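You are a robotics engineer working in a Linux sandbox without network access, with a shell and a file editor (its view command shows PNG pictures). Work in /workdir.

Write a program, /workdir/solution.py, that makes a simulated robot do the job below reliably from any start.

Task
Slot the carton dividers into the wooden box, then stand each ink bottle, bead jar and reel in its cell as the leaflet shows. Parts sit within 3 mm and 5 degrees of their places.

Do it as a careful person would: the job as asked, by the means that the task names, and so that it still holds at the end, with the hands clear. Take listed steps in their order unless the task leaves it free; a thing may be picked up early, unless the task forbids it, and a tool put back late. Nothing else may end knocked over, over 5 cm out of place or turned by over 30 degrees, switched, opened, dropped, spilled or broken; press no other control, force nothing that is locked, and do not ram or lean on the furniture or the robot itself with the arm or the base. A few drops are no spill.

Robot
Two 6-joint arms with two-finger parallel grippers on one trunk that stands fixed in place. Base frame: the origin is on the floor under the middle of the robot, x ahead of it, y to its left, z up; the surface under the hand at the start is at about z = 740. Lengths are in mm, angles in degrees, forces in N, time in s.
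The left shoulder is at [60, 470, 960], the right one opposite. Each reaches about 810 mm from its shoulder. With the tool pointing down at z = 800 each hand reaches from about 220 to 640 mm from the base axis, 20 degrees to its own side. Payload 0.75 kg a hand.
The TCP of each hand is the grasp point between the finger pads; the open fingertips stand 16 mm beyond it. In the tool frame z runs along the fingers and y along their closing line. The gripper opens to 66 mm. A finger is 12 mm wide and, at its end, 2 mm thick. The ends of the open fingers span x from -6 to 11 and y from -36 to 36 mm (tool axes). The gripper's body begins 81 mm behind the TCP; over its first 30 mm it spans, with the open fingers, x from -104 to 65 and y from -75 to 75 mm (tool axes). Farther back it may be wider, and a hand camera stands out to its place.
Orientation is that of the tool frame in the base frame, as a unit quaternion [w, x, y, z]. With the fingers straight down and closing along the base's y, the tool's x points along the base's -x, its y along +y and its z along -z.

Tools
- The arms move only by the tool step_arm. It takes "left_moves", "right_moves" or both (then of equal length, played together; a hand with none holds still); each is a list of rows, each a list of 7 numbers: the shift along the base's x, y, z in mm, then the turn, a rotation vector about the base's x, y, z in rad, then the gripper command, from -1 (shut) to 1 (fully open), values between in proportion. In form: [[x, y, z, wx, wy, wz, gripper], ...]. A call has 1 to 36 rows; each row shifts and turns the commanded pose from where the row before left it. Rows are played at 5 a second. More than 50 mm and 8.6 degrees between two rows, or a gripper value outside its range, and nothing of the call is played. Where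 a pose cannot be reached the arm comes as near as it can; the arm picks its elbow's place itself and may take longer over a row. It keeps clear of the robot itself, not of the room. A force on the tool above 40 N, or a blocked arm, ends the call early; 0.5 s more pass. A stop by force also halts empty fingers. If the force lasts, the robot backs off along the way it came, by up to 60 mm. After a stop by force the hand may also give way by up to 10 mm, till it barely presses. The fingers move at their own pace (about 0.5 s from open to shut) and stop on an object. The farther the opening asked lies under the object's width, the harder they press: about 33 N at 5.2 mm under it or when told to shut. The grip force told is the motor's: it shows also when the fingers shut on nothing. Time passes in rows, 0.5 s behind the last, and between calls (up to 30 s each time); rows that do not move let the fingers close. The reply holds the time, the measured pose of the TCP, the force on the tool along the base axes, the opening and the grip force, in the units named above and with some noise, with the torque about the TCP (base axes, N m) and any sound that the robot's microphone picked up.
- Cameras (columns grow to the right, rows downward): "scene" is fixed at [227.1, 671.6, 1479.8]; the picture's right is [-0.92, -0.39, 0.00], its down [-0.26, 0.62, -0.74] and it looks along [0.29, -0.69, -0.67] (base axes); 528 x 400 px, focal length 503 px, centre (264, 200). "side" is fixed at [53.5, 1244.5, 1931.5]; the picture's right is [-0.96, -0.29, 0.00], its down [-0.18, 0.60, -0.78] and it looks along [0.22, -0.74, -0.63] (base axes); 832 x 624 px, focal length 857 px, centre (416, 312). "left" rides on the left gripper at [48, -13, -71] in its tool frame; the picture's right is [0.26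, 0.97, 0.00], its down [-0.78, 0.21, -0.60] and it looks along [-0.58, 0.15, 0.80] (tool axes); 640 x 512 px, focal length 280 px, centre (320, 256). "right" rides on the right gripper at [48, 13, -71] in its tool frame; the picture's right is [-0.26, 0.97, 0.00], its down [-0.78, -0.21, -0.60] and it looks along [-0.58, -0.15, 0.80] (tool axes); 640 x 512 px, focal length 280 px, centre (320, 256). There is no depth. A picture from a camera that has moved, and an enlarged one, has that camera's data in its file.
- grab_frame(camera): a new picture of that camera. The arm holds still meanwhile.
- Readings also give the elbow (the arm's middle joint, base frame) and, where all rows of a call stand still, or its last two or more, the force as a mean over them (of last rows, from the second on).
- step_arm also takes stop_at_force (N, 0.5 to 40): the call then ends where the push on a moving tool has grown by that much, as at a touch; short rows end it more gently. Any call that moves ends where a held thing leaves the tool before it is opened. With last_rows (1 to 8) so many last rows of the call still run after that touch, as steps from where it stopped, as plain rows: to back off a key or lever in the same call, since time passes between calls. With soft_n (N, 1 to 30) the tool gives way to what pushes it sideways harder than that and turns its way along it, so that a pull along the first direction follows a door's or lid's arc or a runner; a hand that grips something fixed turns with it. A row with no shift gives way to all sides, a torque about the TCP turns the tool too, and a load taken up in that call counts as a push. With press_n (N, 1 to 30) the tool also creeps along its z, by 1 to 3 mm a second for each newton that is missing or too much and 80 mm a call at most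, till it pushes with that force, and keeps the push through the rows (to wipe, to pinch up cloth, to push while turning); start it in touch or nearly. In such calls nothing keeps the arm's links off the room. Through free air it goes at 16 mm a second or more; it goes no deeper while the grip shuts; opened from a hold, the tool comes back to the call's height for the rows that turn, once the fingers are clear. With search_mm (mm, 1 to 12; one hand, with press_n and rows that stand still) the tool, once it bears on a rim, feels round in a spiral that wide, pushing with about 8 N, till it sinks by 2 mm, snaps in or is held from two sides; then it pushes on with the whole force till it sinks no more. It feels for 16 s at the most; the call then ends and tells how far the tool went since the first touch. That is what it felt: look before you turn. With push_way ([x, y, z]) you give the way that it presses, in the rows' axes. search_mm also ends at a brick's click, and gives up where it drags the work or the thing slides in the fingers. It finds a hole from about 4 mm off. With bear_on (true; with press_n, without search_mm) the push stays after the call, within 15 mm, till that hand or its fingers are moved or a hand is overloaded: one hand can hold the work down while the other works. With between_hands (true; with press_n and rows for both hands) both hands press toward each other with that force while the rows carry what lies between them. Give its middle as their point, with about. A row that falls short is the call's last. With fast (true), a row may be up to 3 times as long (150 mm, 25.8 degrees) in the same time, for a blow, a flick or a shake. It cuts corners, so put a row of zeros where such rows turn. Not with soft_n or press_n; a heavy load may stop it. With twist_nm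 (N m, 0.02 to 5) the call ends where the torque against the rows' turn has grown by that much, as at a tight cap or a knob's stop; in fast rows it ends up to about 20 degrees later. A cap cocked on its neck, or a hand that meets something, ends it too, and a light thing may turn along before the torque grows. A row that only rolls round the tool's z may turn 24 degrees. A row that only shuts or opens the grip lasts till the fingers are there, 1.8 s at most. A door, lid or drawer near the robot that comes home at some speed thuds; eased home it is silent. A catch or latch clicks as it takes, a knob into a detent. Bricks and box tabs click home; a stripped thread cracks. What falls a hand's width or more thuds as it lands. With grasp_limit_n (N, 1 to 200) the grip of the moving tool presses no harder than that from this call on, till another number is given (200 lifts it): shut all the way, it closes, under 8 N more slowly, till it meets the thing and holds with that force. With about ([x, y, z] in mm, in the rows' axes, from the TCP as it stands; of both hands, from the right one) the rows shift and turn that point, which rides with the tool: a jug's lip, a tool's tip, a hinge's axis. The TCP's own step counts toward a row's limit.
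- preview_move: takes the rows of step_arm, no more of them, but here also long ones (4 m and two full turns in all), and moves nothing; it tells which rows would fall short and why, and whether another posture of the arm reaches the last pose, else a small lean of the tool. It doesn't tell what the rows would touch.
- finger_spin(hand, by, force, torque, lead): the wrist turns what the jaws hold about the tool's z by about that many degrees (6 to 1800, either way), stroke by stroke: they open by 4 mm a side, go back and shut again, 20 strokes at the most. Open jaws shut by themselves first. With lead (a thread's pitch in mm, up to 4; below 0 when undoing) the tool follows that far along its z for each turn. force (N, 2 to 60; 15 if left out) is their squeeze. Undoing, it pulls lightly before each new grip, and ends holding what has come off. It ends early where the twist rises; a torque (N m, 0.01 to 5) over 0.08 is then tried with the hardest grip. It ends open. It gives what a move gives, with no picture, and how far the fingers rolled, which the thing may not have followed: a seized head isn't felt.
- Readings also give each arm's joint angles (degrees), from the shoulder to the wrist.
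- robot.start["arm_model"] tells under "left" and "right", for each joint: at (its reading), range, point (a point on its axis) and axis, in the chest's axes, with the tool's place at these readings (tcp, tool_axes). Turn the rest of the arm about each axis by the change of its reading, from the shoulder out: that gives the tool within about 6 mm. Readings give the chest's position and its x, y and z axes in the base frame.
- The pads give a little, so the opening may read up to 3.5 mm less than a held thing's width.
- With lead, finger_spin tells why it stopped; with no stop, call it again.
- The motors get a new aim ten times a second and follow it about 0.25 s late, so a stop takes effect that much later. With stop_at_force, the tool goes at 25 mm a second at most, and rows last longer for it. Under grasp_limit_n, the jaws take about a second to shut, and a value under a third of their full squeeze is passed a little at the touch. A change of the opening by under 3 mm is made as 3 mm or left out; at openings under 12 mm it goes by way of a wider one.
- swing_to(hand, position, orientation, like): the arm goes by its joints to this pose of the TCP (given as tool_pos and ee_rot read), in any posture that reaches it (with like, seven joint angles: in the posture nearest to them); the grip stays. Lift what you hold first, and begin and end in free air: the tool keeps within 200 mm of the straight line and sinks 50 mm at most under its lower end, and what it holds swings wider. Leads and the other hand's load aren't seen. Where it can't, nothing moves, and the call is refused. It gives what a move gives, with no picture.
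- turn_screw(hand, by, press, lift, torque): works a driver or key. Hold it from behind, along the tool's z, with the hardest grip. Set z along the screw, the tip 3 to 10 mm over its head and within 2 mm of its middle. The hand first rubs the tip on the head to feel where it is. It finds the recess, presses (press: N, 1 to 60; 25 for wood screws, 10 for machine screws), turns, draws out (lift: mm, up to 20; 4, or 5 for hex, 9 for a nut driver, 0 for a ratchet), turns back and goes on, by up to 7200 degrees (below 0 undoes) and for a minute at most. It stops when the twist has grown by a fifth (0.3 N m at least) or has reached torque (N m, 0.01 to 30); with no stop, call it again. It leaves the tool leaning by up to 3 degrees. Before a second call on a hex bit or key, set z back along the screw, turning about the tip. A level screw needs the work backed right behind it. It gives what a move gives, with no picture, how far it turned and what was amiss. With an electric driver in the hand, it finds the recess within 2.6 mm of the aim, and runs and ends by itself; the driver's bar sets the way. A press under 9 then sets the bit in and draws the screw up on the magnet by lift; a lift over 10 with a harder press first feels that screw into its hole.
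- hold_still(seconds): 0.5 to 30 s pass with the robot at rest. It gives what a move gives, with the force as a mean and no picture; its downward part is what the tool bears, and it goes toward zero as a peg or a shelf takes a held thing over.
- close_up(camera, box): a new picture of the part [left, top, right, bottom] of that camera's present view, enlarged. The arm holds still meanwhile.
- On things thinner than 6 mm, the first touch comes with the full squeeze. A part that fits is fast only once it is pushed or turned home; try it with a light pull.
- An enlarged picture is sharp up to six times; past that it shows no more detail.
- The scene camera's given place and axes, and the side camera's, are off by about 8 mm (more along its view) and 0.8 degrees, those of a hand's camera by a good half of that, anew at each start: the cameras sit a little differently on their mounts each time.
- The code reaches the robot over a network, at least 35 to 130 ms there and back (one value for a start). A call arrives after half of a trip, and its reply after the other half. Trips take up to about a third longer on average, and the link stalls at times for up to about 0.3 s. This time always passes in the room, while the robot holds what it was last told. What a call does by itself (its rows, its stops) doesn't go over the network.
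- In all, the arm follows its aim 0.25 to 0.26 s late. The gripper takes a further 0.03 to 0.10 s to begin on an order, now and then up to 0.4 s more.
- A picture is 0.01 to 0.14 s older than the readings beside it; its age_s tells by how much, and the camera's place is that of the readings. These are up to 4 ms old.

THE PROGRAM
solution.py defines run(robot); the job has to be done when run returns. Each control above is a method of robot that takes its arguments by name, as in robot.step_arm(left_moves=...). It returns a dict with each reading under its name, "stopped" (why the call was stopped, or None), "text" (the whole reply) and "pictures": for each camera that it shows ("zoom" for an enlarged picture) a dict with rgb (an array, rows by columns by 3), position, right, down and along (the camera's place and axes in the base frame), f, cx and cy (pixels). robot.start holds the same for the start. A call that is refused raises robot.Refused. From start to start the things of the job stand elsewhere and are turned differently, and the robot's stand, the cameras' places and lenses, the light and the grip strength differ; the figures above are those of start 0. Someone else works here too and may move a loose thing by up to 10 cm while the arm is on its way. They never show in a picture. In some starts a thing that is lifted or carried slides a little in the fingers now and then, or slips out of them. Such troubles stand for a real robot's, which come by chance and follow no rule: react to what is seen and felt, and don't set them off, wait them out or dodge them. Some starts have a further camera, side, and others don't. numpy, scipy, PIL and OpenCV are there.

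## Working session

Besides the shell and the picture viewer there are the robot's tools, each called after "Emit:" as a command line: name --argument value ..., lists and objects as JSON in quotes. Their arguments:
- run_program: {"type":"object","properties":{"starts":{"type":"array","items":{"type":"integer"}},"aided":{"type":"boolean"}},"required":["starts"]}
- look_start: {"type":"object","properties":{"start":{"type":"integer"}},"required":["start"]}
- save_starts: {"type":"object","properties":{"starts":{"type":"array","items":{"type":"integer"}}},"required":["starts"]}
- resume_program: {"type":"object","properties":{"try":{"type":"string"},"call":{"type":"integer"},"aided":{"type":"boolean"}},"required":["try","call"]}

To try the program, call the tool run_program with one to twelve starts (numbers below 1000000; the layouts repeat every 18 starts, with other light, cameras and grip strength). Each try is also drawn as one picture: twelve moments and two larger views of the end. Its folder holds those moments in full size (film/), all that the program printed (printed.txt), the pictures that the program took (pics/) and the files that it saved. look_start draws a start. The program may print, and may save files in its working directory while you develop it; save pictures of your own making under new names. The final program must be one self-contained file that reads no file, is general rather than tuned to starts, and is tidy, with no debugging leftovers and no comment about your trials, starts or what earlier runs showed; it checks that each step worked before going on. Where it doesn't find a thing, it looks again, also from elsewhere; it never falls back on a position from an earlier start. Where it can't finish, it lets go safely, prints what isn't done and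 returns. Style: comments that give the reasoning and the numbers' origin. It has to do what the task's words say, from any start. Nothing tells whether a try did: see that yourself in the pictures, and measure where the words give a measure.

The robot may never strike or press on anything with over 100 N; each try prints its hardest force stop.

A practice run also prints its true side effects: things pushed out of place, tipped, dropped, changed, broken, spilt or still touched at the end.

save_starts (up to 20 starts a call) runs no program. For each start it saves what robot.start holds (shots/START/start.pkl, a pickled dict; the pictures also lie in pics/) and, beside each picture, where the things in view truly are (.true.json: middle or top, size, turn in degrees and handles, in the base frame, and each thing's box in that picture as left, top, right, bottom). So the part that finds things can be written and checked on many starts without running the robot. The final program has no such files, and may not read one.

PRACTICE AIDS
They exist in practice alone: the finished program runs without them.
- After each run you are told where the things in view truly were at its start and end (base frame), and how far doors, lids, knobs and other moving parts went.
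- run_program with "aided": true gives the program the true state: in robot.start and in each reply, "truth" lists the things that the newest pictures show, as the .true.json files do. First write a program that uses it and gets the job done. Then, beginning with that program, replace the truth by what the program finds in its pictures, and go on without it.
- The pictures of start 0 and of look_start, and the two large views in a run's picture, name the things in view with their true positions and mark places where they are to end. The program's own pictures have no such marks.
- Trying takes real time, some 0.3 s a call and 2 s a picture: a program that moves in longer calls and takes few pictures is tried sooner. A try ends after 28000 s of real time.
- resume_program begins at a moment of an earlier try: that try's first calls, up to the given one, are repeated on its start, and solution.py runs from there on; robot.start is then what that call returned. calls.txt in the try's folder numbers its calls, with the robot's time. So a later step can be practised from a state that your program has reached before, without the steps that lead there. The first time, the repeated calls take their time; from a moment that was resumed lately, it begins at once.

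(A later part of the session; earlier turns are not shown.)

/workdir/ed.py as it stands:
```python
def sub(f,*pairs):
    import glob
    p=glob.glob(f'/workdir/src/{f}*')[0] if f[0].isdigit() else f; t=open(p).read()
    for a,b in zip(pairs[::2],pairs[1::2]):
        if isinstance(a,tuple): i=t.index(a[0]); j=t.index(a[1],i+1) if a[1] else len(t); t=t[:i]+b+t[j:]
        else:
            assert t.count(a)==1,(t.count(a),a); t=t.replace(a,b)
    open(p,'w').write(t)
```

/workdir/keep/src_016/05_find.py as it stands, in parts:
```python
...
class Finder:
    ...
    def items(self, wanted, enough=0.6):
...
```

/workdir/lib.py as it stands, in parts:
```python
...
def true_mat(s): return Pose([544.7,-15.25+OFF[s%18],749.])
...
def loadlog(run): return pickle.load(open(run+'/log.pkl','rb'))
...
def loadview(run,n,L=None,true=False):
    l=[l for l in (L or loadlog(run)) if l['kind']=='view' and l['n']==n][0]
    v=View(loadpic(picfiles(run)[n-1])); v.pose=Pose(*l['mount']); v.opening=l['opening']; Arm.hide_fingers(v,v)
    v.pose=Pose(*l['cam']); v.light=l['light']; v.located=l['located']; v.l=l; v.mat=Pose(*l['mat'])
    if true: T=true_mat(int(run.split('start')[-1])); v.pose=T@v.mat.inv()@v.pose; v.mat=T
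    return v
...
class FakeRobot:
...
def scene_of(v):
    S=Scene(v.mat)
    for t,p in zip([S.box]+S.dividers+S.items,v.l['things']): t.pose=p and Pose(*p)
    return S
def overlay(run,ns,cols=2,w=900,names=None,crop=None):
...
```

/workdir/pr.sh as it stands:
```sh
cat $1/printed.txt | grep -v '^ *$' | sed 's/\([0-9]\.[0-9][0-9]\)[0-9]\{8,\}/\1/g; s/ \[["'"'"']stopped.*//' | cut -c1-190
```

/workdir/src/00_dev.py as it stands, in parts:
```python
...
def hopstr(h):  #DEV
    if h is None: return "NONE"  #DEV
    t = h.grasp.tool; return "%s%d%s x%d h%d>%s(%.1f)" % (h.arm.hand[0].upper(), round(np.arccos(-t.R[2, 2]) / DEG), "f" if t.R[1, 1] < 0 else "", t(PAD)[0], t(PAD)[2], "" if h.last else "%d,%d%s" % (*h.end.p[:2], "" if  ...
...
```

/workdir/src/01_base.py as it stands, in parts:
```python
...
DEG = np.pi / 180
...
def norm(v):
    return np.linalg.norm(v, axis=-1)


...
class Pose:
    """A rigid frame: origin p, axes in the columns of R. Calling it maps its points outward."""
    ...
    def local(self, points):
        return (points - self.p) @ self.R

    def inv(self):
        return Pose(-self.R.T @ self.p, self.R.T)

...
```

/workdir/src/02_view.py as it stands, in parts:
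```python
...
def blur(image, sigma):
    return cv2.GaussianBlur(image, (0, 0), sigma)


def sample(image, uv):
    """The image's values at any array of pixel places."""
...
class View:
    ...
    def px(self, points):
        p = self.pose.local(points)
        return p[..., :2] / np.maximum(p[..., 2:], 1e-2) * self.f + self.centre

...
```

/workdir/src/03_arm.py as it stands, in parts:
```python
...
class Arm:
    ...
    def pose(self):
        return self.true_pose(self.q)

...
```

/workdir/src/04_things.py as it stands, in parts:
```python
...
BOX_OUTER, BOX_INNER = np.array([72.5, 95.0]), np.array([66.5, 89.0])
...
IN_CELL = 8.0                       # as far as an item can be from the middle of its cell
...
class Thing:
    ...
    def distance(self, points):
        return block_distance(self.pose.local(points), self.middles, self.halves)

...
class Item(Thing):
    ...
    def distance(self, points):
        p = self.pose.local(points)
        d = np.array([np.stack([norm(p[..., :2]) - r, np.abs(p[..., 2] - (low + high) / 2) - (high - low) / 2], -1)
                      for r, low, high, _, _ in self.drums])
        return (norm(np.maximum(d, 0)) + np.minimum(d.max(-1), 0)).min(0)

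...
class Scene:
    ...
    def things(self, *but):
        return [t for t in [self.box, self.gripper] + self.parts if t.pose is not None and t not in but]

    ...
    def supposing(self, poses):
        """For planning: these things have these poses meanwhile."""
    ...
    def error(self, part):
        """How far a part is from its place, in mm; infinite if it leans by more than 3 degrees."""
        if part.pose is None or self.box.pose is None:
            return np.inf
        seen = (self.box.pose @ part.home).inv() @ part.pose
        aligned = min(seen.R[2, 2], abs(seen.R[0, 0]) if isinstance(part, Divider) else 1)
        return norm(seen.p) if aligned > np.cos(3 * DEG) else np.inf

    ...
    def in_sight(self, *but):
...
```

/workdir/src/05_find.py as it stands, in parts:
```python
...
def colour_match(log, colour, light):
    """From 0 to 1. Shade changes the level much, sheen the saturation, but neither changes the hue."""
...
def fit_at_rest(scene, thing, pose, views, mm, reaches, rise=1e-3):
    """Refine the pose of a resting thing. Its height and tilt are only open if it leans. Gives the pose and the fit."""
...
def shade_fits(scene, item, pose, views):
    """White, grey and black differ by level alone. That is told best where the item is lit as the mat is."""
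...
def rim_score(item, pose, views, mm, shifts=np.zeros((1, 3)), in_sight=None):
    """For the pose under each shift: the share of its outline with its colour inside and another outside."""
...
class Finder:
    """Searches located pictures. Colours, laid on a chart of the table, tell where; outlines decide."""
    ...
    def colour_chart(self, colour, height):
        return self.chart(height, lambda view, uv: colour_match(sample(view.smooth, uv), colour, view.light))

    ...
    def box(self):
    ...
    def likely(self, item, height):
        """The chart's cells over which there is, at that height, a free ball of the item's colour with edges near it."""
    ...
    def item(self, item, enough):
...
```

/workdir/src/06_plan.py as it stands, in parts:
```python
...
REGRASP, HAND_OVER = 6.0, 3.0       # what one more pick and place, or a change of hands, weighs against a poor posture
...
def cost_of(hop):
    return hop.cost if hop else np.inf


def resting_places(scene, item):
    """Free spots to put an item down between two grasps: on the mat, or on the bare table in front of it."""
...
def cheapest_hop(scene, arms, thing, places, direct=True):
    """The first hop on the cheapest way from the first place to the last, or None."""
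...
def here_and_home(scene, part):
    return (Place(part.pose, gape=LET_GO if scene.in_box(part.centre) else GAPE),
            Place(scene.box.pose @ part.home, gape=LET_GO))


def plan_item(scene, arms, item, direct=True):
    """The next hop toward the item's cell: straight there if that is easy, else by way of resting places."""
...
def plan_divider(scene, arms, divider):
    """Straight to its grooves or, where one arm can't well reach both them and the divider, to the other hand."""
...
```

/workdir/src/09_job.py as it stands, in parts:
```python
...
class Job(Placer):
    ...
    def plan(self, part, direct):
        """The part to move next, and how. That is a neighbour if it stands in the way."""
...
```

```bash
cd /workdir; cat src/03_arm.py
```

```text
# ---------------------------------------------------------------- the arms

# Link lengths as in the arm model. The upper arm is cranked: 300 mm up and 59.55 mm ahead.
UPPER, CRANK, FORE, HAND = np.hypot(59.55, 300), np.arctan2(300, 59.55), 300.0, 199.74
STRAIGHT = np.pi / 2 - CRANK        # the elbow's reading when the arm is stretched
LINK_TO_TOOL = np.array([[0.0, 0, 1], [0, 1, 0], [-1, 0, 0]])
OPEN = 66.0
PAD = np.array([2.85, 0, 9.0])      # where the fingers bear on a thing: near their tips, as they toe in

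# Joints in the order waist, shoulder, elbow, forearm roll, wrist, hand roll. A joint rests anywhere within
# STICKS of where its aim would put it, and lands within about SCATTER when it does move.
STICKS = np.array([0.25, 0.70, 0.40, 0.06, 0.06, 0.12]) * DEG
SCATTER = np.array([0.08, 0.13, 0.15, 0.1, 0.1, 0.1]) * DEG
SAG = np.array([0, 0.095, 0.095, 0.6, 0.5, 0]) * DEG       # how far it hangs under its aim, per N m
RANGES = np.array([[-174.5, -103, 14, -174.5, -104, -174.5], [174.5, 69.8, 177, 174.5, 125.5, 174.5]]) * DEG

# A finger's corners: tool x, outward from half the opening, tool z. It is a wedge, and toes in by 6 degrees.
TIP_NEAR, TIP_FAR, TIP_OUTER = (7.74, -0.17, 15.4), (-2.04, -0.17, 15.4), (7.74, 2.04, 15.4)
ROOT_FAR, BACK_OUTER = (-24.05, 5.98, -45), (13.52, 15.14, -14)
FINGER_OUTLINE = along_lines([(TIP_NEAR, TIP_FAR), (TIP_FAR, ROOT_FAR), (TIP_OUTER, BACK_OUTER)], 1.25)
FINGER_HULL = np.array([TIP_NEAR, TIP_FAR, TIP_OUTER, (-2.04, 2.04, 15.4), ROOT_FAR, BACK_OUTER,
                        (-12.7, 15.1, -14), (21, 5, -45), (21, 27, -40), (-24, 27, -40),
                        (22, 6, -62), (22, 28, -62), (-24, 6, -62), (-24, 28, -62)])

# The gripper's body in the tool frame: rail, palm, the large camera housing, the hand camera.
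BODY = np.array([[(-26, -50, -100), (26, 50, -62)], [(-26, -75, -104), (26, 75, -81)], [(-36, -45, -200), (36, 45, -100)],
                 [(-111, -23, -140), (-30, 23, -92)], [(36, -24, -100), (65, 24, -68)]], float)


def on_finger(points, side, opening):
    return (np.asarray(points, float) + Y * opening / 2) * [1, side, 1]


def tool_axes(heading, lean, flipped=False):
    """Fingers down, their tips swung toward the heading by lean; the camera is behind them unless flipped."""
    return rot_z(heading) @ rot_y(-lean) @ np.diag([1.0, -1, -1] if flipped else [-1.0, 1, -1])


class Chain:
    """Kinematics of one arm."""

    def __init__(self, shoulder):
        self.shoulder = np.array(shoulder, float)

    def frames(self, q):
        """A point on each joint's axis, the axes, and the tool's pose."""
        waist = rot_z(q[0])
        elbow = self.shoulder + waist @ rot_y(q[1] - CRANK)[:, 0] * UPPER
        fore = waist @ rot_y(q[1] + q[2] - np.pi / 2) @ rot_x(q[3])
        wrist = elbow + fore[:, 0] * FORE
        R = fore @ rot_y(q[4]) @ rot_x(q[5]) @ LINK_TO_TOOL
        points = np.array([self.shoulder, self.shoulder, elbow, wrist, wrist, wrist])
        axes = np.array([Z, waist[:, 1], waist[:, 1], fore[:, 0], fore[:, 1], R[:, 2]])
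        return points, axes, Pose(wrist + R[:, 2] * HAND, R)

    def forward(self, q):
        return self.frames(q)[2]

    def jacobian(self, q, point=(0, 0, 0)):
        points, axes, tool = self.frames(q)
        return np.r_[np.cross(axes, tool(point) - points).T, axes.T]

    def load(self, q):
        """Gravity's torque on each joint in N m, with rough link masses: only its course matters."""
        points, axes, tool = self.frames(q)
        shoulder, elbow, wrist = points[1:4]
        torque = np.zeros(6)
        for kg, at, joints in ((0.8, 0.3 * shoulder + 0.7 * elbow, 2), (1.1, (elbow + wrist) / 2, 3),
                               (1.1, tool([-13, 0, -114]), 6)):
            lever = at - points[:joints]
            torque[:joints] += 9.81e-3 * kg * (lever[:, 0] * axes[:joints, 1] - lever[:, 1] * axes[:joints, 0])
        return torque

    def inverse(self, pose, near=None):
        """The joints for a pose or an array of poses, elbow up. Out of reach, the arm is all but stretched."""
        x, y, z = np.moveaxis(pose.R, -1, 0)
        w = pose.p - z * HAND - self.shoulder
        d = np.clip(norm(w), 50, UPPER + FORE - 1.5)
        waist, rise = np.arctan2(w[..., 1], w[..., 0]), np.arctan2(w[..., 2], norm(w[..., :2]))
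        upper = rise + np.arccos((UPPER ** 2 + d * d - FORE ** 2) / (2 * UPPER * d))
        fore = rise - np.arccos((FORE ** 2 + d * d - UPPER ** 2) / (2 * FORE * d))
        ahead = np.stack([np.cos(fore) * np.cos(waist), np.cos(fore) * np.sin(waist), np.sin(fore)], -1)
        side = np.stack([-np.sin(waist), np.cos(waist), 0 * waist], -1)
        q = np.stack([waist, CRANK - upper, STRAIGHT + upper - fore,
                      np.arctan2(dot(side, z), dot(np.cross(side, ahead), z)), np.arccos(np.clip(dot(ahead, z), -1, 1)),
                      np.arctan2(dot(ahead, y), -dot(ahead, x))], -1)
        return q if near is None else near + wrap(q - near)


class Arm:
    """One arm: what it reads, where it truly is, and moves that make up for its friction."""

    # Expected size of what makes the readings wrong: six joint zeros, six gives under load, the mat's place.
    ERRORS = np.r_[0.02, 0.03, 0.035, 0.04, 0.04, 0.04, 1e-6, 0.001, 0.003, 0.01, 0.01, 0.03, 25, 25, 3]
    TRUST = np.diag([1 / 0.7] * 3 + [1 / 0.003] * 3) ** 2       # with these fitted, the model is good to 0.7 mm

    def __init__(self, robot, hand):
        self.robot, self.hand, self.sign = robot, hand, (-1 if hand == "left" else 1)
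        start = robot.start
        self.chain = Chain(np.add(start["chest position"], start["arm_model"][hand]["point"][1]))
        self.read(start)
        told = self.chain.forward(self.q).inv() @ View(start["pictures"][hand]).told
        self.mount = Pose([48, 12.7 * self.sign, -70.8], told.R)
        self.errors, self.samples = np.zeros(len(self.ERRORS)), []
        self.rest, self.rest_at = np.zeros(6), self.q     # what the last picture adds to the model, and where
        self.trim = np.zeros(6)                           # learnt part of how far the joints hang off their aim
        self.aim_q, self.aim_known = self.q, False        # rows count from the aim, which no reading tells
        self.grip = OPEN
        self.held, self.width = None, 0.0                 # the thing in the fingers
        self.gripped, self.slid = Pose(), np.zeros(6)     # its pose in the tool when taken, and its shift since
        self.empty = 0.0                                  # what the opening reads when shut on nothing
        self.view, self.light = None, np.zeros(3)         # the last picture, until the arm moves on
        self.partner = None

    def read(self, reply):
        """Take the joints from a reply, sharpened by the tool's pose, which is told more finely."""
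        j, s = np.radians(reply[self.hand + "_joint angles"]), self.sign
        q = np.array([s * j[0], j[1], j[3], s * j[4], j[5], s * j[6]])
        told = Pose(reply[self.hand + "_tool_pos"], Rotation.from_quat(np.roll(reply[self.hand + "_ee_rot"], -1)).as_matrix())
        weight = np.array([1 / 0.07] * 3 + [1 / 0.0006] * 3)
        J = self.chain.jacobian(q) * weight[:, None]
        self.q = q + np.linalg.solve(J.T @ J + np.eye(6) / 0.0007 ** 2, J.T @ (weight * told.minus(self.chain.forward(q))))
        self.opening = reply[self.hand + "_gripper_width"]
        self.squeeze = reply[self.hand + "_finger_force"]
        self.force = np.array(reply[self.hand + "_ft_force"], float)

    # -- where the hand truly is

    def modelled(self, q, errors, load):
        return self.chain.forward(q + errors[:6] + errors[6:12] * load).shifted(errors[12:])

    def nearness(self, q):
        return np.exp(-(((q - self.rest_at) / [0.3, 0.5, 0.9, 0.9, 0.9, 1.2]) ** 2).sum())

    def true_pose(self, q):
        return self.modelled(q, self.errors, self.chain.load(q)).nudged(self.rest * self.nearness(q))

    @property
    def pose(self):
        return self.true_pose(self.q)

    def hold_after(self, slid):
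        return Pose(PAD).nudged(slid) @ Pose(-PAD) @ self.gripped

    @property
    def hold(self):
        """The held thing's pose in the tool."""
        return self.hold_after(self.slid)

    def rough_joints(self, pose):
        return self.chain.inverse(pose.shifted(-self.errors[12:])) - self.errors[:6]

    def actual_joints(self, pose):
        """The angles that the end stops go by. Near full stretch they are up to 5 degrees off the readings,
        which agree best with the pictures in the middle of the arm's reach."""
        q = self.chain.inverse(Pose(self.chain.shoulder + [400, 0, -100], tool_axes(0, 0)))
        return self.chain.inverse(pose.shifted(self.chain.forward(q).p - self.modelled(q, self.errors, self.chain.load(q)).p))

    def joints(self, pose, near=None):
        """The readings at which the hand truly has this pose."""
        q = self.rough_joints(pose)
        q = q if near is None else near + wrap(q - near)
        plain = pose.nudged(-self.rest * self.nearness(q)).shifted(-self.errors[12:])
        return self.chain.inverse(plain, q) - self.errors[:6] - self.errors[6:12] * self.chain.load(q)

    def blend(self, expected, seen, info):
        return expected.nudged(np.linalg.solve(info + self.TRUST, info @ seen.minus(expected)))

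    def learn(self, camera, info):
        """Take in a picture's true camera pose: refit the model at a new posture, keep the rest as local."""
        if all(np.abs(self.q - s[0]).max() > 12 * DEG for s in self.samples) and len(self.samples) < 40:
            # The picture's and the model's errors add up. A strip of grid leaves some directions wholly open.
            sizes, directions = np.linalg.eigh(self.TRUST - self.TRUST @ np.linalg.solve(self.TRUST + info, self.TRUST))
            weight = (directions * np.sqrt(sizes.clip(0))).T
            self.samples.append((self.q, self.chain.load(self.q), camera, weight))

            def misses(e):
                return np.concatenate([e] + [w @ seen.minus(self.modelled(q, e * self.ERRORS, load) @ self.mount)
                                             for q, load, seen, w in self.samples])
            self.errors = self.ERRORS * least_squares(misses, self.errors / self.ERRORS, loss="soft_l1", f_scale=2,
                                                      max_nfev=30 if len(self.samples) < 5 else 3).x
            self.rest = np.zeros(6)
        camera = self.blend(self.pose @ self.mount, camera, info)
        self.rest = (camera @ self.mount.inv()).minus(self.modelled(self.q, self.errors, self.chain.load(self.q)))
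        self.rest_at = self.q
        return camera

    def picture(self):
        view = View(self.robot.grab_frame(camera=self.hand)["pictures"][self.hand])
        view.pose, view.opening = self.mount, self.opening
        self.hide_fingers(view)
        view.pose = self.pose @ self.mount
        return view

    def close_up(self, points, margin=14):
        """An enlarged picture around the points, from where the last whole picture was taken."""
        whole = self.view
        uv, size = whole.px(points), np.array(whole.hidden.shape[::-1])
        half = size / 2 * np.clip(((np.ptp(uv, axis=0) + 2 * margin) / size).max(), 1 / 5, 1)
        middle = np.clip((uv.min(0) + uv.max(0)) / 2, half, size - half)
        box = [int(round(v)) for v in np.r_[middle - half, middle + half]]
        view = View(self.robot.close_up(camera=self.hand, box=box)["pictures"]["zoom"])
        view.pose, view.opening = self.mount, self.opening
        self.hide_fingers(view)
        view.pose, view.light, view.located = whole.pose @ whole.told.inv() @ view.told, whole.light, whole.located
        return view

    def hide_fingers(self, view):
        for side in (-1, 1):
            view.paint(view.hidden, on_finger(FINGER_HULL, side, self.opening))
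        view.hidden = cv2.dilate(view.hidden, np.ones((7, 7)), iterations=round(view.f / 280))

    def measure_mount(self, views):
        """Where the camera sits on the hand, from the fingers' outlines at different openings."""
        told = self.mount

        def outline(x, view):
            points, ways = FINGER_OUTLINE
            sides = np.repeat([-1, 1], len(points))
            camera = start.nudged(x)
            back = told @ camera.inv()
            inner_shows = view.opening / 2 - sides * camera.p[1] > 8
            return (back(np.concatenate([on_finger(points, s, view.opening) for s in (-1, 1)])),
                    np.concatenate([on_finger(ways, s, 0) for s in (-1, 1)]) @ back.R.T,
                    inner_shows | np.tile(points[:, 0] > TIP_NEAR[0], 2))

        def contrast(shift):
            total = 0
            for view, red in zip(views, reds):
                points, ways, facing = outline(np.r_[shift, 0, 0, 0], view)
                uv, normal = image_normals(view, points[facing], ways[facing])
                total += np.minimum(np.abs(np.subtract(*sample(red, np.stack([uv + 3 * normal, uv - 3 * normal])))), 0.5).mean()
            return total
        start, reds = told, [blur(v.log[..., 0], 1) for v in views]
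        for view in views:
            view.pose, view.hidden = told, np.zeros_like(view.hidden)
        start = told.shifted(max(itertools.product(np.arange(-12.5, 13, 2.5), repeat=3), key=contrast))
        fit = fit_edges(outline, [3, 3, 3, 0.005, 0.005, 0.005], views, (8, 4, 2, 2))
        if fit.share > 0.6:
            self.mount = start.nudged(fit.x)
        return fit.share > 0.6

    # -- moving

    def hang(self, q):
        return SAG * self.chain.load(q) + self.trim

    def renew_aim(self):
        """Tell the robot outright to stay where it is. If it refuses, that is still the best guess of its aim."""
        self.trim = np.clip(self.trim, -0.4 * DEG, 0.4 * DEG)       # more than that was making up for a wrong aim
        self.aim_q = q = np.clip(self.q - self.hang(self.q), *RANGES)
        pose, s = self.chain.forward(q), self.sign
        with suppress(self.robot.Refused):
            reply = self.robot.swing_to(hand=self.hand, position=pose.p.tolist(),
                                        orientation=np.roll(Rotation.from_matrix(pose.R).as_quat(), 1).tolist(),
                                        like=np.degrees([s * q[0], q[1], 0, q[2], s * q[3], q[4], s * q[5]]).tolist())
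            self.read(reply)
            note("swing", self, reply=reply)  #DEV
            self.aim_known = not reply["stopped"]

    def play(self, aims, grips):
        """Send joint aims and openings, one a row. Gives what went wrong, if anything did."""
        self.view = None
        for first in range(0, len(aims), 36):
            sent = np.clip(aims[first:first + 36], *RANGES)
            poses = [self.chain.forward(q) for q in [self.aim_q, *sent]]
            rows = [[*pose.minus(before).tolist(), float(np.clip(2 * grip / OPEN - 1, -1, 1))]
                    for before, pose, grip in zip(poses, poses[1:], grips[first:])]
            reply = self.robot.step_arm(**{self.hand + "_moves": rows})
            self.aim_q, self.grip = sent[-1], grips[first + len(rows) - 1]
            self.read(reply)
            self.partner.read(reply)
            note("play", self, reply=reply, rows=len(rows))  #DEV
            if reply["stopped"] or "out of reach" in reply["text"]:     # either way, the robot has changed its aims
                self.aim_known = self.partner.aim_known = False
                self.renew_aim()
                return str(reply["stopped"] or "out of reach")
        return None

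    def follow(self, path, moving=True, opening=None, touching=False):
        """Go through these joint readings, with each aim ahead by as much as the joint sticks."""
        if not self.aim_known:
            self.renew_aim()
        begin, last, way, aims = self.q, self.q, np.zeros(6), []
        for q in path:
            way = np.where(np.abs(q - last) > 1e-5, np.sign(q - last), way) * moving
            aims += self.between(aims[-1] if aims else self.aim_q, q - self.hang(q) + way * STICKS, 48, 8.3 * DEG)
            last = q
        long_way = norm(self.chain.forward(last).p - self.chain.forward(begin).p) > 25
        rest = 2 if opening not in (None, self.grip) else int(long_way)
        stopped = self.play(aims + aims[-1:] * rest, [self.grip] * len(aims) + [opening or self.grip] * rest)
        if not stopped and not touching:
            # A joint that has slid shows where the middle of its play lies; one that stuck shows a limit.
            miss, slid = self.q - last, way * (self.q - begin) > 0.06 * DEG
            note("miss", self, miss=miss)  #DEV
            share = np.where(slid, 0.5, np.where(way != 0, 0.8, 0.3))
            self.trim = np.clip(self.trim + share * np.clip(miss, -DEG, DEG), -1.8 * DEG, 1.8 * DEG)
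            if np.abs(miss).max() > 5 * DEG:        # twice what friction and lag explain
                self.aim_known = False
                return "it did not arrive"
        return stopped

    def between(self, a, b, mm, rad):
        """Even steps in the joints from a to b, none longer for the tool than given."""
        n = int(np.abs(b - a).max() / (12 * DEG)) + 1
        while True:
            path = [a + (b - a) * t for t in np.linspace(0, 1, n + 1)]
            poses = [self.chain.forward(q) for q in path]
            steps = np.array([p.minus(o) for o, p in zip(poses, poses[1:])])
            worst = max(norm(steps[:, :3]).max() / mm, norm(steps[:, 3:]).max() / rad)
            if worst <= 1:
                return path[1:]
            n = max(n + 1, int(np.ceil(n * worst)))

    def straight(self, begin, q, end, mm):
        """Joint readings along the straight way between two true poses."""
        d, path = end.minus(begin), []
        n = int(np.ceil(max(norm(d[:3]) / mm, norm(d[3:]) / (6 * DEG), 1e-3)))
        for t in np.linspace(0, 1, n + 1)[1:]:
            q = self.joints(begin.nudged(d * t), q)
            path.append(q)
        return path

    def line(self, goal, mm=12.0, **options):
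        """Straight to a true pose, by mm a row. A joint that has next to nothing to do stays stuck."""
        path = self.straight(self.pose, self.q, goal, mm)
        return self.follow(path, np.abs(np.array(path) - self.q).max(0) > 0.6 * SCATTER, **options)

    def through(self, goals, mm):
        """Straight from goal to goal, where the tool may touch something: what it then misses is not learnt."""
        path, pose = [self.q], self.pose
        for goal in goals:
            path += self.straight(pose, path[-1], goal, mm)
            pose = goal
        return self.follow(path[1:], np.abs(np.array(path) - self.q).max(0) > 0.6 * SCATTER, touching=True)

    def miss(self, goal, point):
        """Shift of a point of the tool, and turn, that are still lacking."""
        pose = self.pose
        return np.r_[goal(point) - pose(point), rotvec(goal.R @ pose.R.T)]

    def nudge(self, goal, within, point):
        """One small correction, by those joints that serve best: a heavy one that moves adds its scatter."""
        J, miss, plans = self.chain.jacobian(self.q, point) / within[:, None], self.miss(goal, point) / within, []
        for heavy in itertools.product((0, 1), repeat=3):
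            moving = np.array(heavy + (1, 1, 1))
            A = J * moving
            step = np.linalg.solve(A.T @ A + np.eye(6) / (8 * DEG) ** 2, A.T @ miss)
            plans.append((((A @ step - miss) ** 2).sum() + ((A * SCATTER) ** 2).sum(), step))
        return self.follow([self.q + min(plans, key=lambda plan: plan[0])[1]])

    def set_grip(self, *openings):
        """Work the fingers, with the heavy joints' aims in the middle of their play, where they stay put."""
        if not self.aim_known:
            self.renew_aim()
        q = self.aim_q + (STICKS > 0.2 * DEG) * np.clip(self.q - self.hang(self.q) - self.aim_q, -2 * DEG, 2 * DEG)
        return self.play([q] * (len(openings) + 1), [openings[0], *openings])


def limits(flat, height, tilt, yaw=None):
    """Limits for settle: mm sideways and in height, degrees of tilt and of yaw."""
    return np.array([flat, flat, height, tilt * DEG, tilt * DEG, (yaw or tilt) * DEG])
```

```bash
cd /workdir; cp -r src keep/src_017b; python3 - <<'E'
from ed import sub
sub('06','''def resting_places(scene, item):
''','''def resting_places(scene, item, clear_of=None):
''','''    places, beds = [], 0
''','''    if clear_of:
        cost[norm(spots - clear_of.centre) < 180] = np.inf      # as far as a leaning hand reaches back
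    places, beds = [], 0
''',('def plan_item(','def plan_taking_over'),'''def plan_item(scene, arms, item, direct=True, clear_of=None):
    """The next hop toward the item's cell: straight there if that is easy, else by way of resting places."""
    here, home = here_and_home(scene, item)
    if direct and scene.distance(home.pose([item.middle]), item)[0] < item.radius:      # another has fallen in there
        return None
    hop = cheapest_hop(scene, arms, item, [here, home]) if direct else None
    if cost_of(hop) > REGRASP:
        hop = cheapest_hop(scene, arms, item, [here, *resting_places(scene, item, clear_of), home], direct)
    return hop


def plan_making_room(scene, arms, item, direct, cost):
    """One of the fewest neighbours without which the item costs much less, and the hop that puts it aside; or None."""
    def helps(gone):
        with scene.supposing(dict.fromkeys(gone)):
            return cost_of(plan_item(scene, arms, item, direct)) + 2 * REGRASP < cost
    near = sorted((other for other in scene.items if other is not item and other.pose),
                  key=lambda other: -norm(other.centre - item.centre))[-8:]
    aside = {other: plan_item(scene, arms, other, False, item) for other in near}
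    gone = [other for other in near if aside[other]]
    if not helps(gone):
        return None
    for other in sorted(gone, key=lambda other: scene.error(other) > IN_CELL):      # rather leave placed and far ones
        if helps(set(gone) - {other}):
            gone.remove(other)
    return gone[-1], aside[gone[-1]]


''')
sub('09',('    def plan(self','    def carry_out'),'''    def plan(self, part, direct, held):
        """The part to move next, and how. That is a neighbour if it stands in the way."""
        scene, mover = self.scene, held or part
        if isinstance(mover, Divider):
            return mover, plan_divider(scene, self.arms, mover)
        if mover is not part:
            return mover, plan_item(scene, self.arms, mover, False, part)
        hop = plan_item(scene, self.arms, part, direct)
        if cost_of(hop) > 5 * REGRASP and not held:
            return plan_making_room(scene, self.arms, part, direct, cost_of(hop)) or (part, hop)
        return part, hop

''','self.plan(held or part, direct and held in (None, part))','self.plan(part, direct, held)','for _ in range(16):','for _ in range(20):')
sub('05','BOX_OUTER + 25','BOX_OUTER + 45')
E
for s in 19 22 61 66; do echo == $s; sh pr.sh runs/017_start$s | grep -E 'While|!!|No way|errors|INJECT|found' | cut -c1-170 | head -24; done
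```

```text
== 19
52/40 p16 found; lost: [] [0.9 0.89 0.87 0.95 0.9 0.75 0.86 0.91 0.9 0.93 0.82 0.9]
312/236 p108 INJECT pink jar 4
While bringing the pink jar: the pink jar slipped out of the right hand.
326/242 p110 found; lost: [] [0.9 0.89 0.87 0.95 0.77 0.75 0.86 0.91 0.9 0.93 0.82 0.9]
406/283 p122 INJECT yellow bottle 3
While bringing the yellow bottle: the yellow bottle slipped out of the left hand.
430/293 p126 found; lost: [] [0.9 0.79 0.87 0.95 0.77 0.75 0.86 0.91 0.9 0.93 0.82 0.9]
913/570 p203 INJECT green bottle 1
   !! [917.8, 571] ['heard: thud']
While bringing the green bottle: the green bottle slipped out of the right hand.
936/581 p207 found; lost: [] [0.9 0.79 0.73 0.95 0.77 0.75 0.86 0.91 0.9 0.93 0.82 0.9]
1035/645 p225 INJECT red bottle 6
While bringing the red bottle: the red bottle slipped out of the left hand.
1063/656 p229 found; lost: [] [0.82 0.79 0.73 0.95 0.77 0.75 0.86 0.91 0.9 0.93 0.82 0.9]
   !! [1135.7, 700]
While bringing the blue bottle: the blue bottle slipped out of the right hand.
1145/706 p246 found; lost: [] [0.82 0.79 0.73 0.9 0.77 0.75 0.86 0.91 0.9 0.93 0.82 0.9]
While bringing the teal jar: the left hand does not get to its place.
While bringing the teal jar: the left hand does not get to its place.
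While bringing the teal jar: the left hand does not get to its place.
While bringing the teal jar: the left hand does not get to its place.
While bringing the teal jar: the left hand does not get to its place.
While bringing the teal jar: the left hand does not get to its place.
1671/1077 p358 errors [1.09 0.85 0.41 0.49 0.51 0.58 inf 1.25 1.36 0.8 113.49 0.78 1.07 0.87 0.7 0.99 0.19] [-19.76 0.74 -0.23] [0.0 0.0 -0.5]
== 22
48/40 p16 found; lost: [] [0.91 0.89 0.93 0.84 0.81 0.77 0.78 0.89 0.86 0.85 0.83 0.79]
440/329 p136 INJECT green bottle 1
While bringing the green bottle: the green bottle slipped out of the right hand.
455/335 p138 found; lost: ['green bottle'] [0.91 0.89 0.23 0.84 0.81 0.77 0.78 0.89 0.86 0.85 0.83 0.79]
489/361 p150 found; lost: [] [0.91 0.89 0.82 0.84 0.81 0.77 0.78 0.89 0.86 0.85 0.83 0.79]
While bringing the teal jar: the teal jar is not where it was.
649/469 p191 found; lost: [] [0.91 0.89 0.82 0.84 0.81 0.71 0.78 0.89 0.86 0.85 0.83 0.79]
715/511 p204 INJECT purple jar 2
While bringing the purple jar: the purple jar slipped out of the right hand.
737/522 p208 found; lost: [] [0.91 0.89 0.82 0.84 0.81 0.71 0.87 0.89 0.86 0.85 0.83 0.79]
861/614 p243 INJECT brown reel 4
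While bringing the brown reel: the brown reel slipped out of the right hand.
884/625 p247 found; lost: [] [0.91 0.89 0.82 0.84 0.81 0.71 0.87 0.89 0.86 0.87 0.83 0.79]
1044/730 p281 INJECT white reel 4
While bringing the white reel: the white reel slipped out of the right hand.
1067/741 p285 found; lost: [] [0.91 0.89 0.82 0.84 0.81 0.71 0.87 0.89 0.84 0.87 0.83 0.79]
No way to move the white reel just now.
1135/776 p300 errors [0.55 1.28 0.45 0.39 0.54 1.51 0.75 0.77 1.97 0.76 1.11 0.77 1.31 inf 2.33 0.76 1.73] [-20.85 -0.09 -0.21] [0.0 0.0 -0.36]
No way to move the white reel just now.
1249/843 p326 errors [0.52 1.29 0.44 0.41 0.53 1.45 0.75 0.78 1.88 1.06 1.22 0.81 1.23 inf 0.17 0.75 1.74] [-20.82 0.01 -0.21] [0.0 0.0 -0.32]
No way to move the white reel just now.
1290/851 p330 errors [0.5 1.31 0.43 0.46 0.58 1.41 0.79 0.88 1.79 1.08 1.26 0.83 1.23 inf 0.23 0.77 1.68] [-20.84 0.03 -0.22] [0.0 0.0 -0.32]
No way to move the white reel just now.
1331/859 p334 errors [0.48 1.37 0.46 0.43 0.53 1.46 0.83 0.84 1.85 1.08 1.26 0.85 1.24 inf 0.23 0.78 1.74] [-20.84 0.01 -0.22] [0.0 0.0 -0.31]
== 61
54/40 p16 found; lost: [] [0.89 0.85 0.75 0.77 0.75 0.69 0.78 0.82 0.82 0.96 0.71 0.79]
437/306 p128 INJECT teal jar 5
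   !! [449.5, 308] ['heard: thud']
While bringing the teal jar: the teal jar slipped out of the left hand.
458/312 p130 found; lost: [] [0.89 0.85 0.75 0.77 0.75 0.76 0.78 0.82 0.82 0.96 0.71 0.79]
547/358 p142 INJECT yellow bottle 1
   !! [553.2, 359] ['heard: thud']
While bringing the yellow bottle: the yellow bottle slipped out of the left hand.
572/368 p146 found; lost: [] [0.89 0.85 0.75 0.77 0.75 0.76 0.78 0.82 0.82 0.96 0.71 0.79]
632/410 p159 INJECT green bottle 3
   !! [643.8, 412] ['heard: thud']
While bringing the green bottle: the green bottle slipped out of the right hand.
664/422 p163 found; lost: [] [0.89 0.85 0.69 0.77 0.75 0.76 0.78 0.82 0.82 0.96 0.71 0.79]
723/460 p176 INJECT red bottle 5
While bringing the red bottle: the red bottle slipped out of the right hand.
746/471 p180 found; lost: [] [0.89 0.85 0.69 0.77 0.75 0.76 0.78 0.82 0.82 0.96 0.71 0.79]
No way to move the red bottle just now.
1206/795 p297 errors [0.16 0.2 0.24 0.4 0.43 inf 1.55 0.75 1.64 0.68 0.83 0.66 1.22 0.57 0.27 0.46 0.35] [-19.53 -0.55 -0.24] [0.0 0.0 -0.53]
No way to move the red bottle just now.
1228/803 p301 errors [0.16 0.28 0.23 0.44 0.49 inf 1.59 0.69 1.73 0.68 0.93 0.79 1.23 0.59 0.31 0.46 0.27] [-19.54 -0.48 -0.25] [0.0 0.0 -0.53]
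No way to move the red bottle just now.
1250/811 p305 errors [0.17 0.3 0.28 0.43 0.43 inf 1.66 0.84 1.63 0.68 0.91 0.89 1.2 0.54 0.27 0.45 0.41] [-19.55 -0.54 -0.25] [0.0 0.0 -0.53]
No way to move the red bottle just now.
1272/819 p309 errors [0.18 0.26 0.18 0.4 0.41 inf 1.73 0.76 1.68 0.69 0.92 0.93 1.25 0.55 0.29 0.44 0.34] [-19.53 -0.57 -0.26] [0.0 0.0 -0.53]
== 66
51/40 p16 found; lost: [] [0.92 0.93 0.85 0.81 0.9 0.7 0.76 0.86 0.87 0.85 0.84 0.84]
400/284 p118 INJECT yellow bottle 5
While bringing the yellow bottle: the yellow bottle slipped out of the right hand.
424/295 p122 found; lost: [] [0.92 0.85 0.85 0.81 0.9 0.7 0.76 0.86 0.87 0.85 0.84 0.84]
While bringing the pink jar: the pink jar is not where it was.
708/505 p197 found; lost: [] [0.92 0.85 0.85 0.81 0.89 0.7 0.76 0.86 0.87 0.85 0.84 0.84]
729/514 p199 INJECT pink jar 6
While bringing the pink jar: the pink jar slipped out of the right hand.
754/525 p203 found; lost: [] [0.92 0.85 0.85 0.81 0.81 0.7 0.76 0.86 0.87 0.85 0.84 0.84]
While bringing the pink jar: the left hand missed the pink jar.
796/554 p209 found; lost: ['pink jar'] [0.92 0.85 0.85 0.81 0.68 0.7 0.76 0.86 0.87 0.85 0.84 0.84]
839/581 p221 found; lost: [] [0.92 0.85 0.85 0.81 0.7 0.7 0.76 0.86 0.87 0.85 0.84 0.84]
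1081/735 p275 INJECT white reel 5
While bringing the white reel: the white reel slipped out of the right hand.
1103/746 p279 found; lost: ['white reel'] [0.92 0.85 0.85 0.81 0.7 0.7 0.76 0.86 0.0 0.85 0.84 0.84]
1151/773 p291 found; lost: ['white reel'] [0.92 0.85 0.85 0.81 0.7 0.7 0.76 0.86 0.0 0.85 0.84 0.84]
1215/799 p303 found; lost: ['white reel'] [0.92 0.85 0.85 0.81 0.7 0.7 0.76 0.86 0.0 0.85 0.84 0.84]
1291/838 p318 errors [0.27 0.09 0.5 0.33 0.3 0.75 inf 183.0 1.12 1.42 1.31 1.58 2.03 inf 0.75 0.57 1.64] [-20.49 0.32 -0.2] [0.0 0.0 -0.17]
1305/847 p322 found; lost: ['white reel'] [0.92 0.74 0.85 0.81 0.7 0.7 0.76 0.86 0.54 0.85 0.84 0.84]
1338/857 p326 found; lost: ['white reel'] [0.92 0.74 0.85 0.81 0.7 0.7 0.76 0.86 0.0 0.85 0.84 0.84]
1386/884 p338 found; lost: ['white reel'] [0.92 0.74 0.85 0.81 0.7 0.7 0.76 0.86 0.0 0.85 0.84 0.84]
1445/910 p350 found; lost: ['white reel'] [0.92 0.74 0.85 0.81 0.7 0.7 0.76 0.86 0.0 0.85 0.84 0.84]
While bringing the yellow bottle: the yellow bottle is not where it was.
1537/943 p361 found; lost: ['white reel'] [0.92 0.84 0.85 0.81 0.7 0.7 0.76 0.86 0.52 0.85 0.84 0.84]
```

```bash
cd /workdir; cat > exp/t27.py <<'E'
from lib import *
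import time
for s,n,name in [(19,126,'yellow bottle'),(19,358,'yellow bottle'),(22,300,'white reel'),(61,297,'red bottle')]:
    run=f'runs/017_start{s}'; L=loadlog(run); v=loadview(run,n+1 if n==126 else n,L,True); S=scene_of(v); W=true_mat(s)@Pose(*v.l['mat']).inv()
    for t in S.things(): t.pose=W@t.pose
    it=[i for i in S.items if i.name==name][0]; job=Job(FakeRobot(s),S); o=[]; t0=time.time()
    for k in range(8):
        m,h=job.plan(it,True,None); o.append(('' if m is it else m.colour+' ')+hopstr(h))
        if not h or h.last: break
        m.pose=h.end
    print(s,name,round(np.arccos(it.pose.R[2,2])/DEG),*o,'%.0fs'%(time.time()-t0),flush=True)
E
./py exp/t27.py; ./py - <<'E'
from lib import *
run='runs/017_start66'; L=loadlog(run)
for a,b in ((276,279),(280,291),(323,326)):
    V=[loadview(run,n,L) for n in range(a,b+1)]; S=scene_of(V[-1]); it=S.items[8]; it.last_pose=Pose()
    F=Finder(S,[v for v in V if v.located]); F.item(it,.1); print(np.round(it.scores,2), it.pose and (S.box.pose.local(it.centre).round(),np.arccos(it.pose.R[2,2])/DEG))
E
```

```text
19 yellow bottle 0 L110 x0 h50>469,269L(42.4) L36f x0 h26>444,254(8.4) L28f x0 h50>(0.2) 12s
19 yellow bottle 68 NONE 23s
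22 white reel 52 brown R20 x0 h41>444,-175(7.2) pink L40 x0 h43>614,174(16.4) L64 x0 h48>(3.1) 72s
61 red bottle 90 NONE 33s
[ 0.    0.   -0.06] None
[ 0.    0.   -0.06] None
[ 0.    0.   -0.06] None
```

```bash
cd /workdir; grep -c plan_making_room src/*.py; ./py - <<'E'
from lib import *
np.set_printoptions(precision=1,suppress=True,linewidth=200)
for s,n,name in [(61,297,'red bottle'),(19,358,'yellow bottle')]:
    run=f'runs/017_start{s}'; L=loadlog(run); v=loadview(run,n,L,True); S=scene_of(v); W=true_mat(s)@Pose(*v.l['mat']).inv()
    for t in S.things(): t.pose=W@t.pose
    it=[i for i in S.items if i.name==name][0]; job=Job(FakeRobot(s),S)
    print(s,it.centre,S.box.pose.local(it.centre),it.pose.R[:,2])
    with S.supposing({o:None for o in S.items if o is not it}): print('all gone',hopstr(plan_item(S,job.arms,it)))
    for o in S.items:
        if o is not it: print(o.colour,hopstr(plan_item(S,job.arms,o,False,it)),end='; ')
    print()
E
```

```text
src/00_dev.py:0
src/01_base.py:0
src/02_view.py:0
src/03_arm.py:0
src/04_things.py:0
src/05_find.py:0
src/06_plan.py:1
src/07_hands.py:0
src/08_job.py:0
src/09_job.py:1
src/kin0.py:0
61 [647.4 -16.3 765. ] [122.    0.9  16.2] [ 0.9 -0.3 -0. ]
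all gone NONE
yellow L36f x0 h50>444,144(7.2); green R32f x0 h50>444,-175(6.9); blue R24f x0 h50>444,-175(6.4); pink L20 x0 h36>444,144(8.9); teal L49 x0 h43>444,144(20.3); purple R16 x0 h36>444,-175(16.2); orange R12 x0 h36>444,-175(8.3); white L12 x0 h41>444,144(6.3); brown L20 x0 h41>444,144(7.1); grey R12 x0 h41>444,-175(6.5); black R12 x0 h41>444,-175(6.4); 
19 [577.7  54.3 781.4] [52.4 19.  32.6] [ 0.9 -0.   0.4]
all gone NONE
red L20f x0 h50>444,194(6.3); green L36f x0 h50>444,194(7.2); blue R32f x0 h50>444,-125(6.8); pink L12f x0 h36>444,194(6.2); teal L40 x0 h43>444,194(15.5); purple L20 x0 h36>444,194(11.0); orange R20 x0 h36>444,-125(8.8); white L12 x0 h41>444,194(6.4); brown L12f x0 h41>444,194(6.2); grey L20 x0 h41>444,194(7.2); black R16 x0 h41>444,-125(6.4); 
```

```bash
cd /workdir; ./py - <<'E'
from lib import *
overlay('runs/017_start66',[276,277,278,279],2,800)
E
```

```text
(no output)
```

View /workdir/pics/m.png

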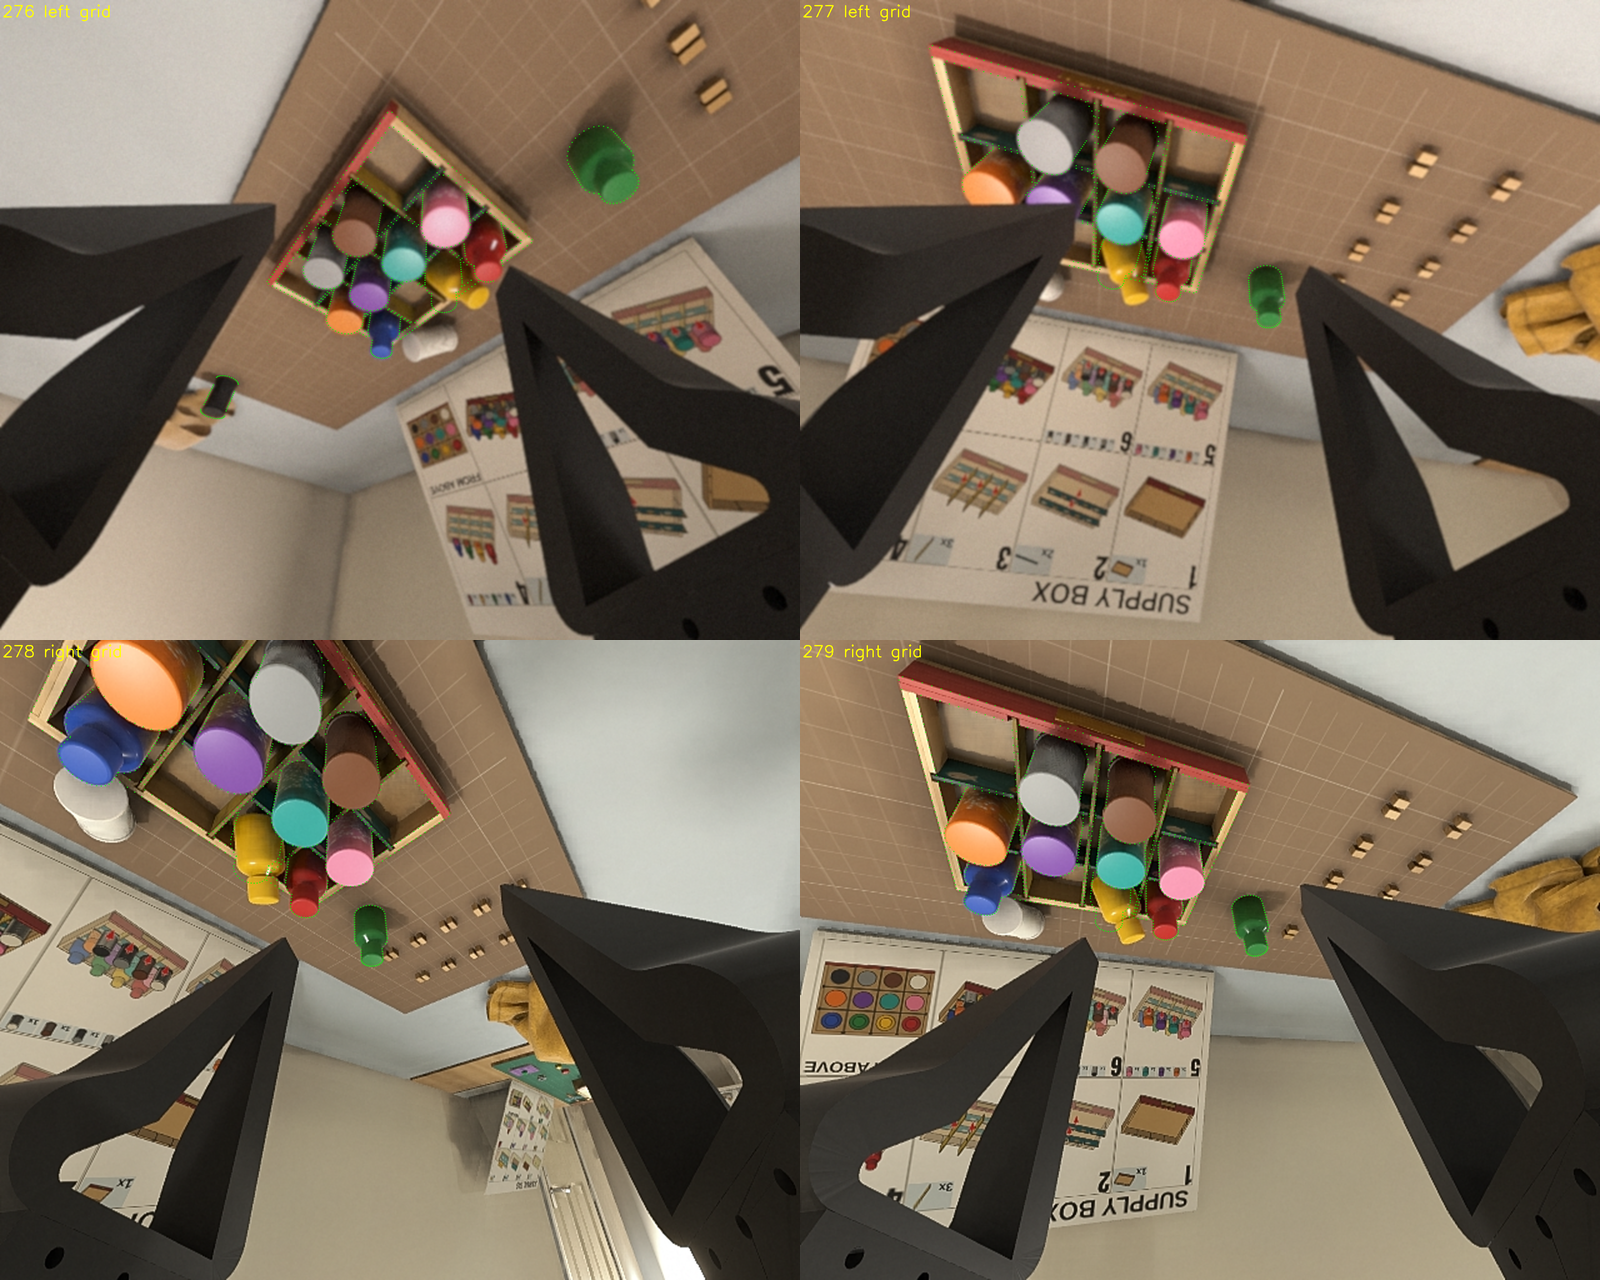

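```bash
cd /workdir; ./py - <<'E'
from lib import *
np.set_printoptions(precision=2,suppress=True,linewidth=200)
run='runs/017_start66'; L=loadlog(run)
V=[loadview(run,n,L) for n in range(276,280)]; S=scene_of(V[-1]); it=S.items[8]; it.last_pose=Pose()
F=Finder(S,[v for v in V if v.located]); c=S.box.pose([97,-54,27]); near=norm((F.places-c)[...,:2])<12
for h in (16,28,50):
    l=F.likely(it,h); ch=blur(F.colour_chart('white',h),2.5)
    print(h,l[near].mean(),ch[near].max(),(ch*F.near_edges[h]).max(),F.near_edges[h][near].mean(), (l&(np.abs(S.box.pose.local(F.places)[..., :2]) < BOX_OUTER + 45).all(-1)).sum())
for v in V:
    col=sample(v.smooth,v.px(np.array([c,c+10*Z,c+20*Z]))); print(np.exp(col-v.light)-8,colour_match(col,'white',v.light))
E
```

```text
16 0.7567567567567568 0.9538022 0.9637159 1.0 732
28 1.0 0.9629052 0.966976 1.0 745
50 1.0 0.95386815 0.9708707 1.0 1388
[[179.06 160.68 144.07]
 [223.19 201.62 184.97]
 [214.04 190.38 171.78]] [1. 1. 1.]
[[48.88 41.76 36.27]
 [49.25 41.84 37.09]
 [47.33 40.46 36.8 ]] [0. 0. 0.]
[[203.99 181.82 168.92]
 [216.32 192.67 177.61]
 [253.   232.52 217.46]] [1. 1. 1.]
[[192.44 170.97 159.84]
 [204.67 182.01 169.49]
 [187.92 160.26 140.36]] [1. 1. 1.]
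```

```bash
cd /workdir; ./py - <<'E'
from lib import *
np.set_printoptions(precision=2,suppress=True,linewidth=200)
run='runs/017_start66'; L=loadlog(run)
V=[loadview(run,n,L) for n in range(276,280)]; S=scene_of(V[-1]); it=S.items[8]; it.last_pose=Pose()
F=Finder(S,[v for v in V if v.located])
J=Finder.judged
def j(self,item,pose,mm):
    s,p=J(self,item,pose,mm)
    _,fit=fit_at_rest(S,item,p,self.views,3,(3,2))
    print(S.box.pose.local(p(item.middle)),round(np.arccos(p.R[2,2])/DEG),'score',round(s,2),'shade',shade_fits(S,item,p,self.views),'dist',S.distance(p([item.middle]),item),fit.hits/(fit.shown+8),rim_score(item,p,self.views,1.5,in_sight=S.in_sight(item)))
    return s,p
Finder.judged=j
F.item(it,.1)
E
```

```text
[206.26 161.77  17.2 ] 0 score 0 shade False dist [30.] 0.42901134 [0.43]
[210.65 161.96  17.2 ] 0 score 0 shade False dist [30.] 0.42276162 [0.42]
[205.62 -47.53  17.2 ] 0 score 0 shade False dist [30.] 0.38503286 [0.39]
[210.82  80.92  17.2 ] 0 score 0 shade False dist [30.] 0.5308985 [0.4]
[128.93 -63.7   16.2 ] 90 score 0 shade False dist [30.] 0.40605825 [0.46]
[126.01 -67.4   16.2 ] 90 score 0 shade False dist [30.] 0.39588633 [0.45]
[118.86 -66.44  16.2 ] 90 score 0 shade False dist [30.] 0.35982683 [0.48]
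[199.4  111.34   7.2 ] 90 score 0 shade False dist [30.] 0.4374938 [0.42]
[ 98.04 -54.02  27.92] 55 score 0 shade False dist [25.55] 0.8441379 [0.82]
[ 98.03 -53.89  27.99] 55 score 0 shade False dist [25.55] 0.84510225 [0.83]
[ 93.91 -49.24  34.52] 49 score 0 shade False dist [22.69] 0.63373846 [0.73]
[ 93.58 -56.12  30.79] 42 score 0 shade False dist [21.42] 0.4967743 [0.59]
```

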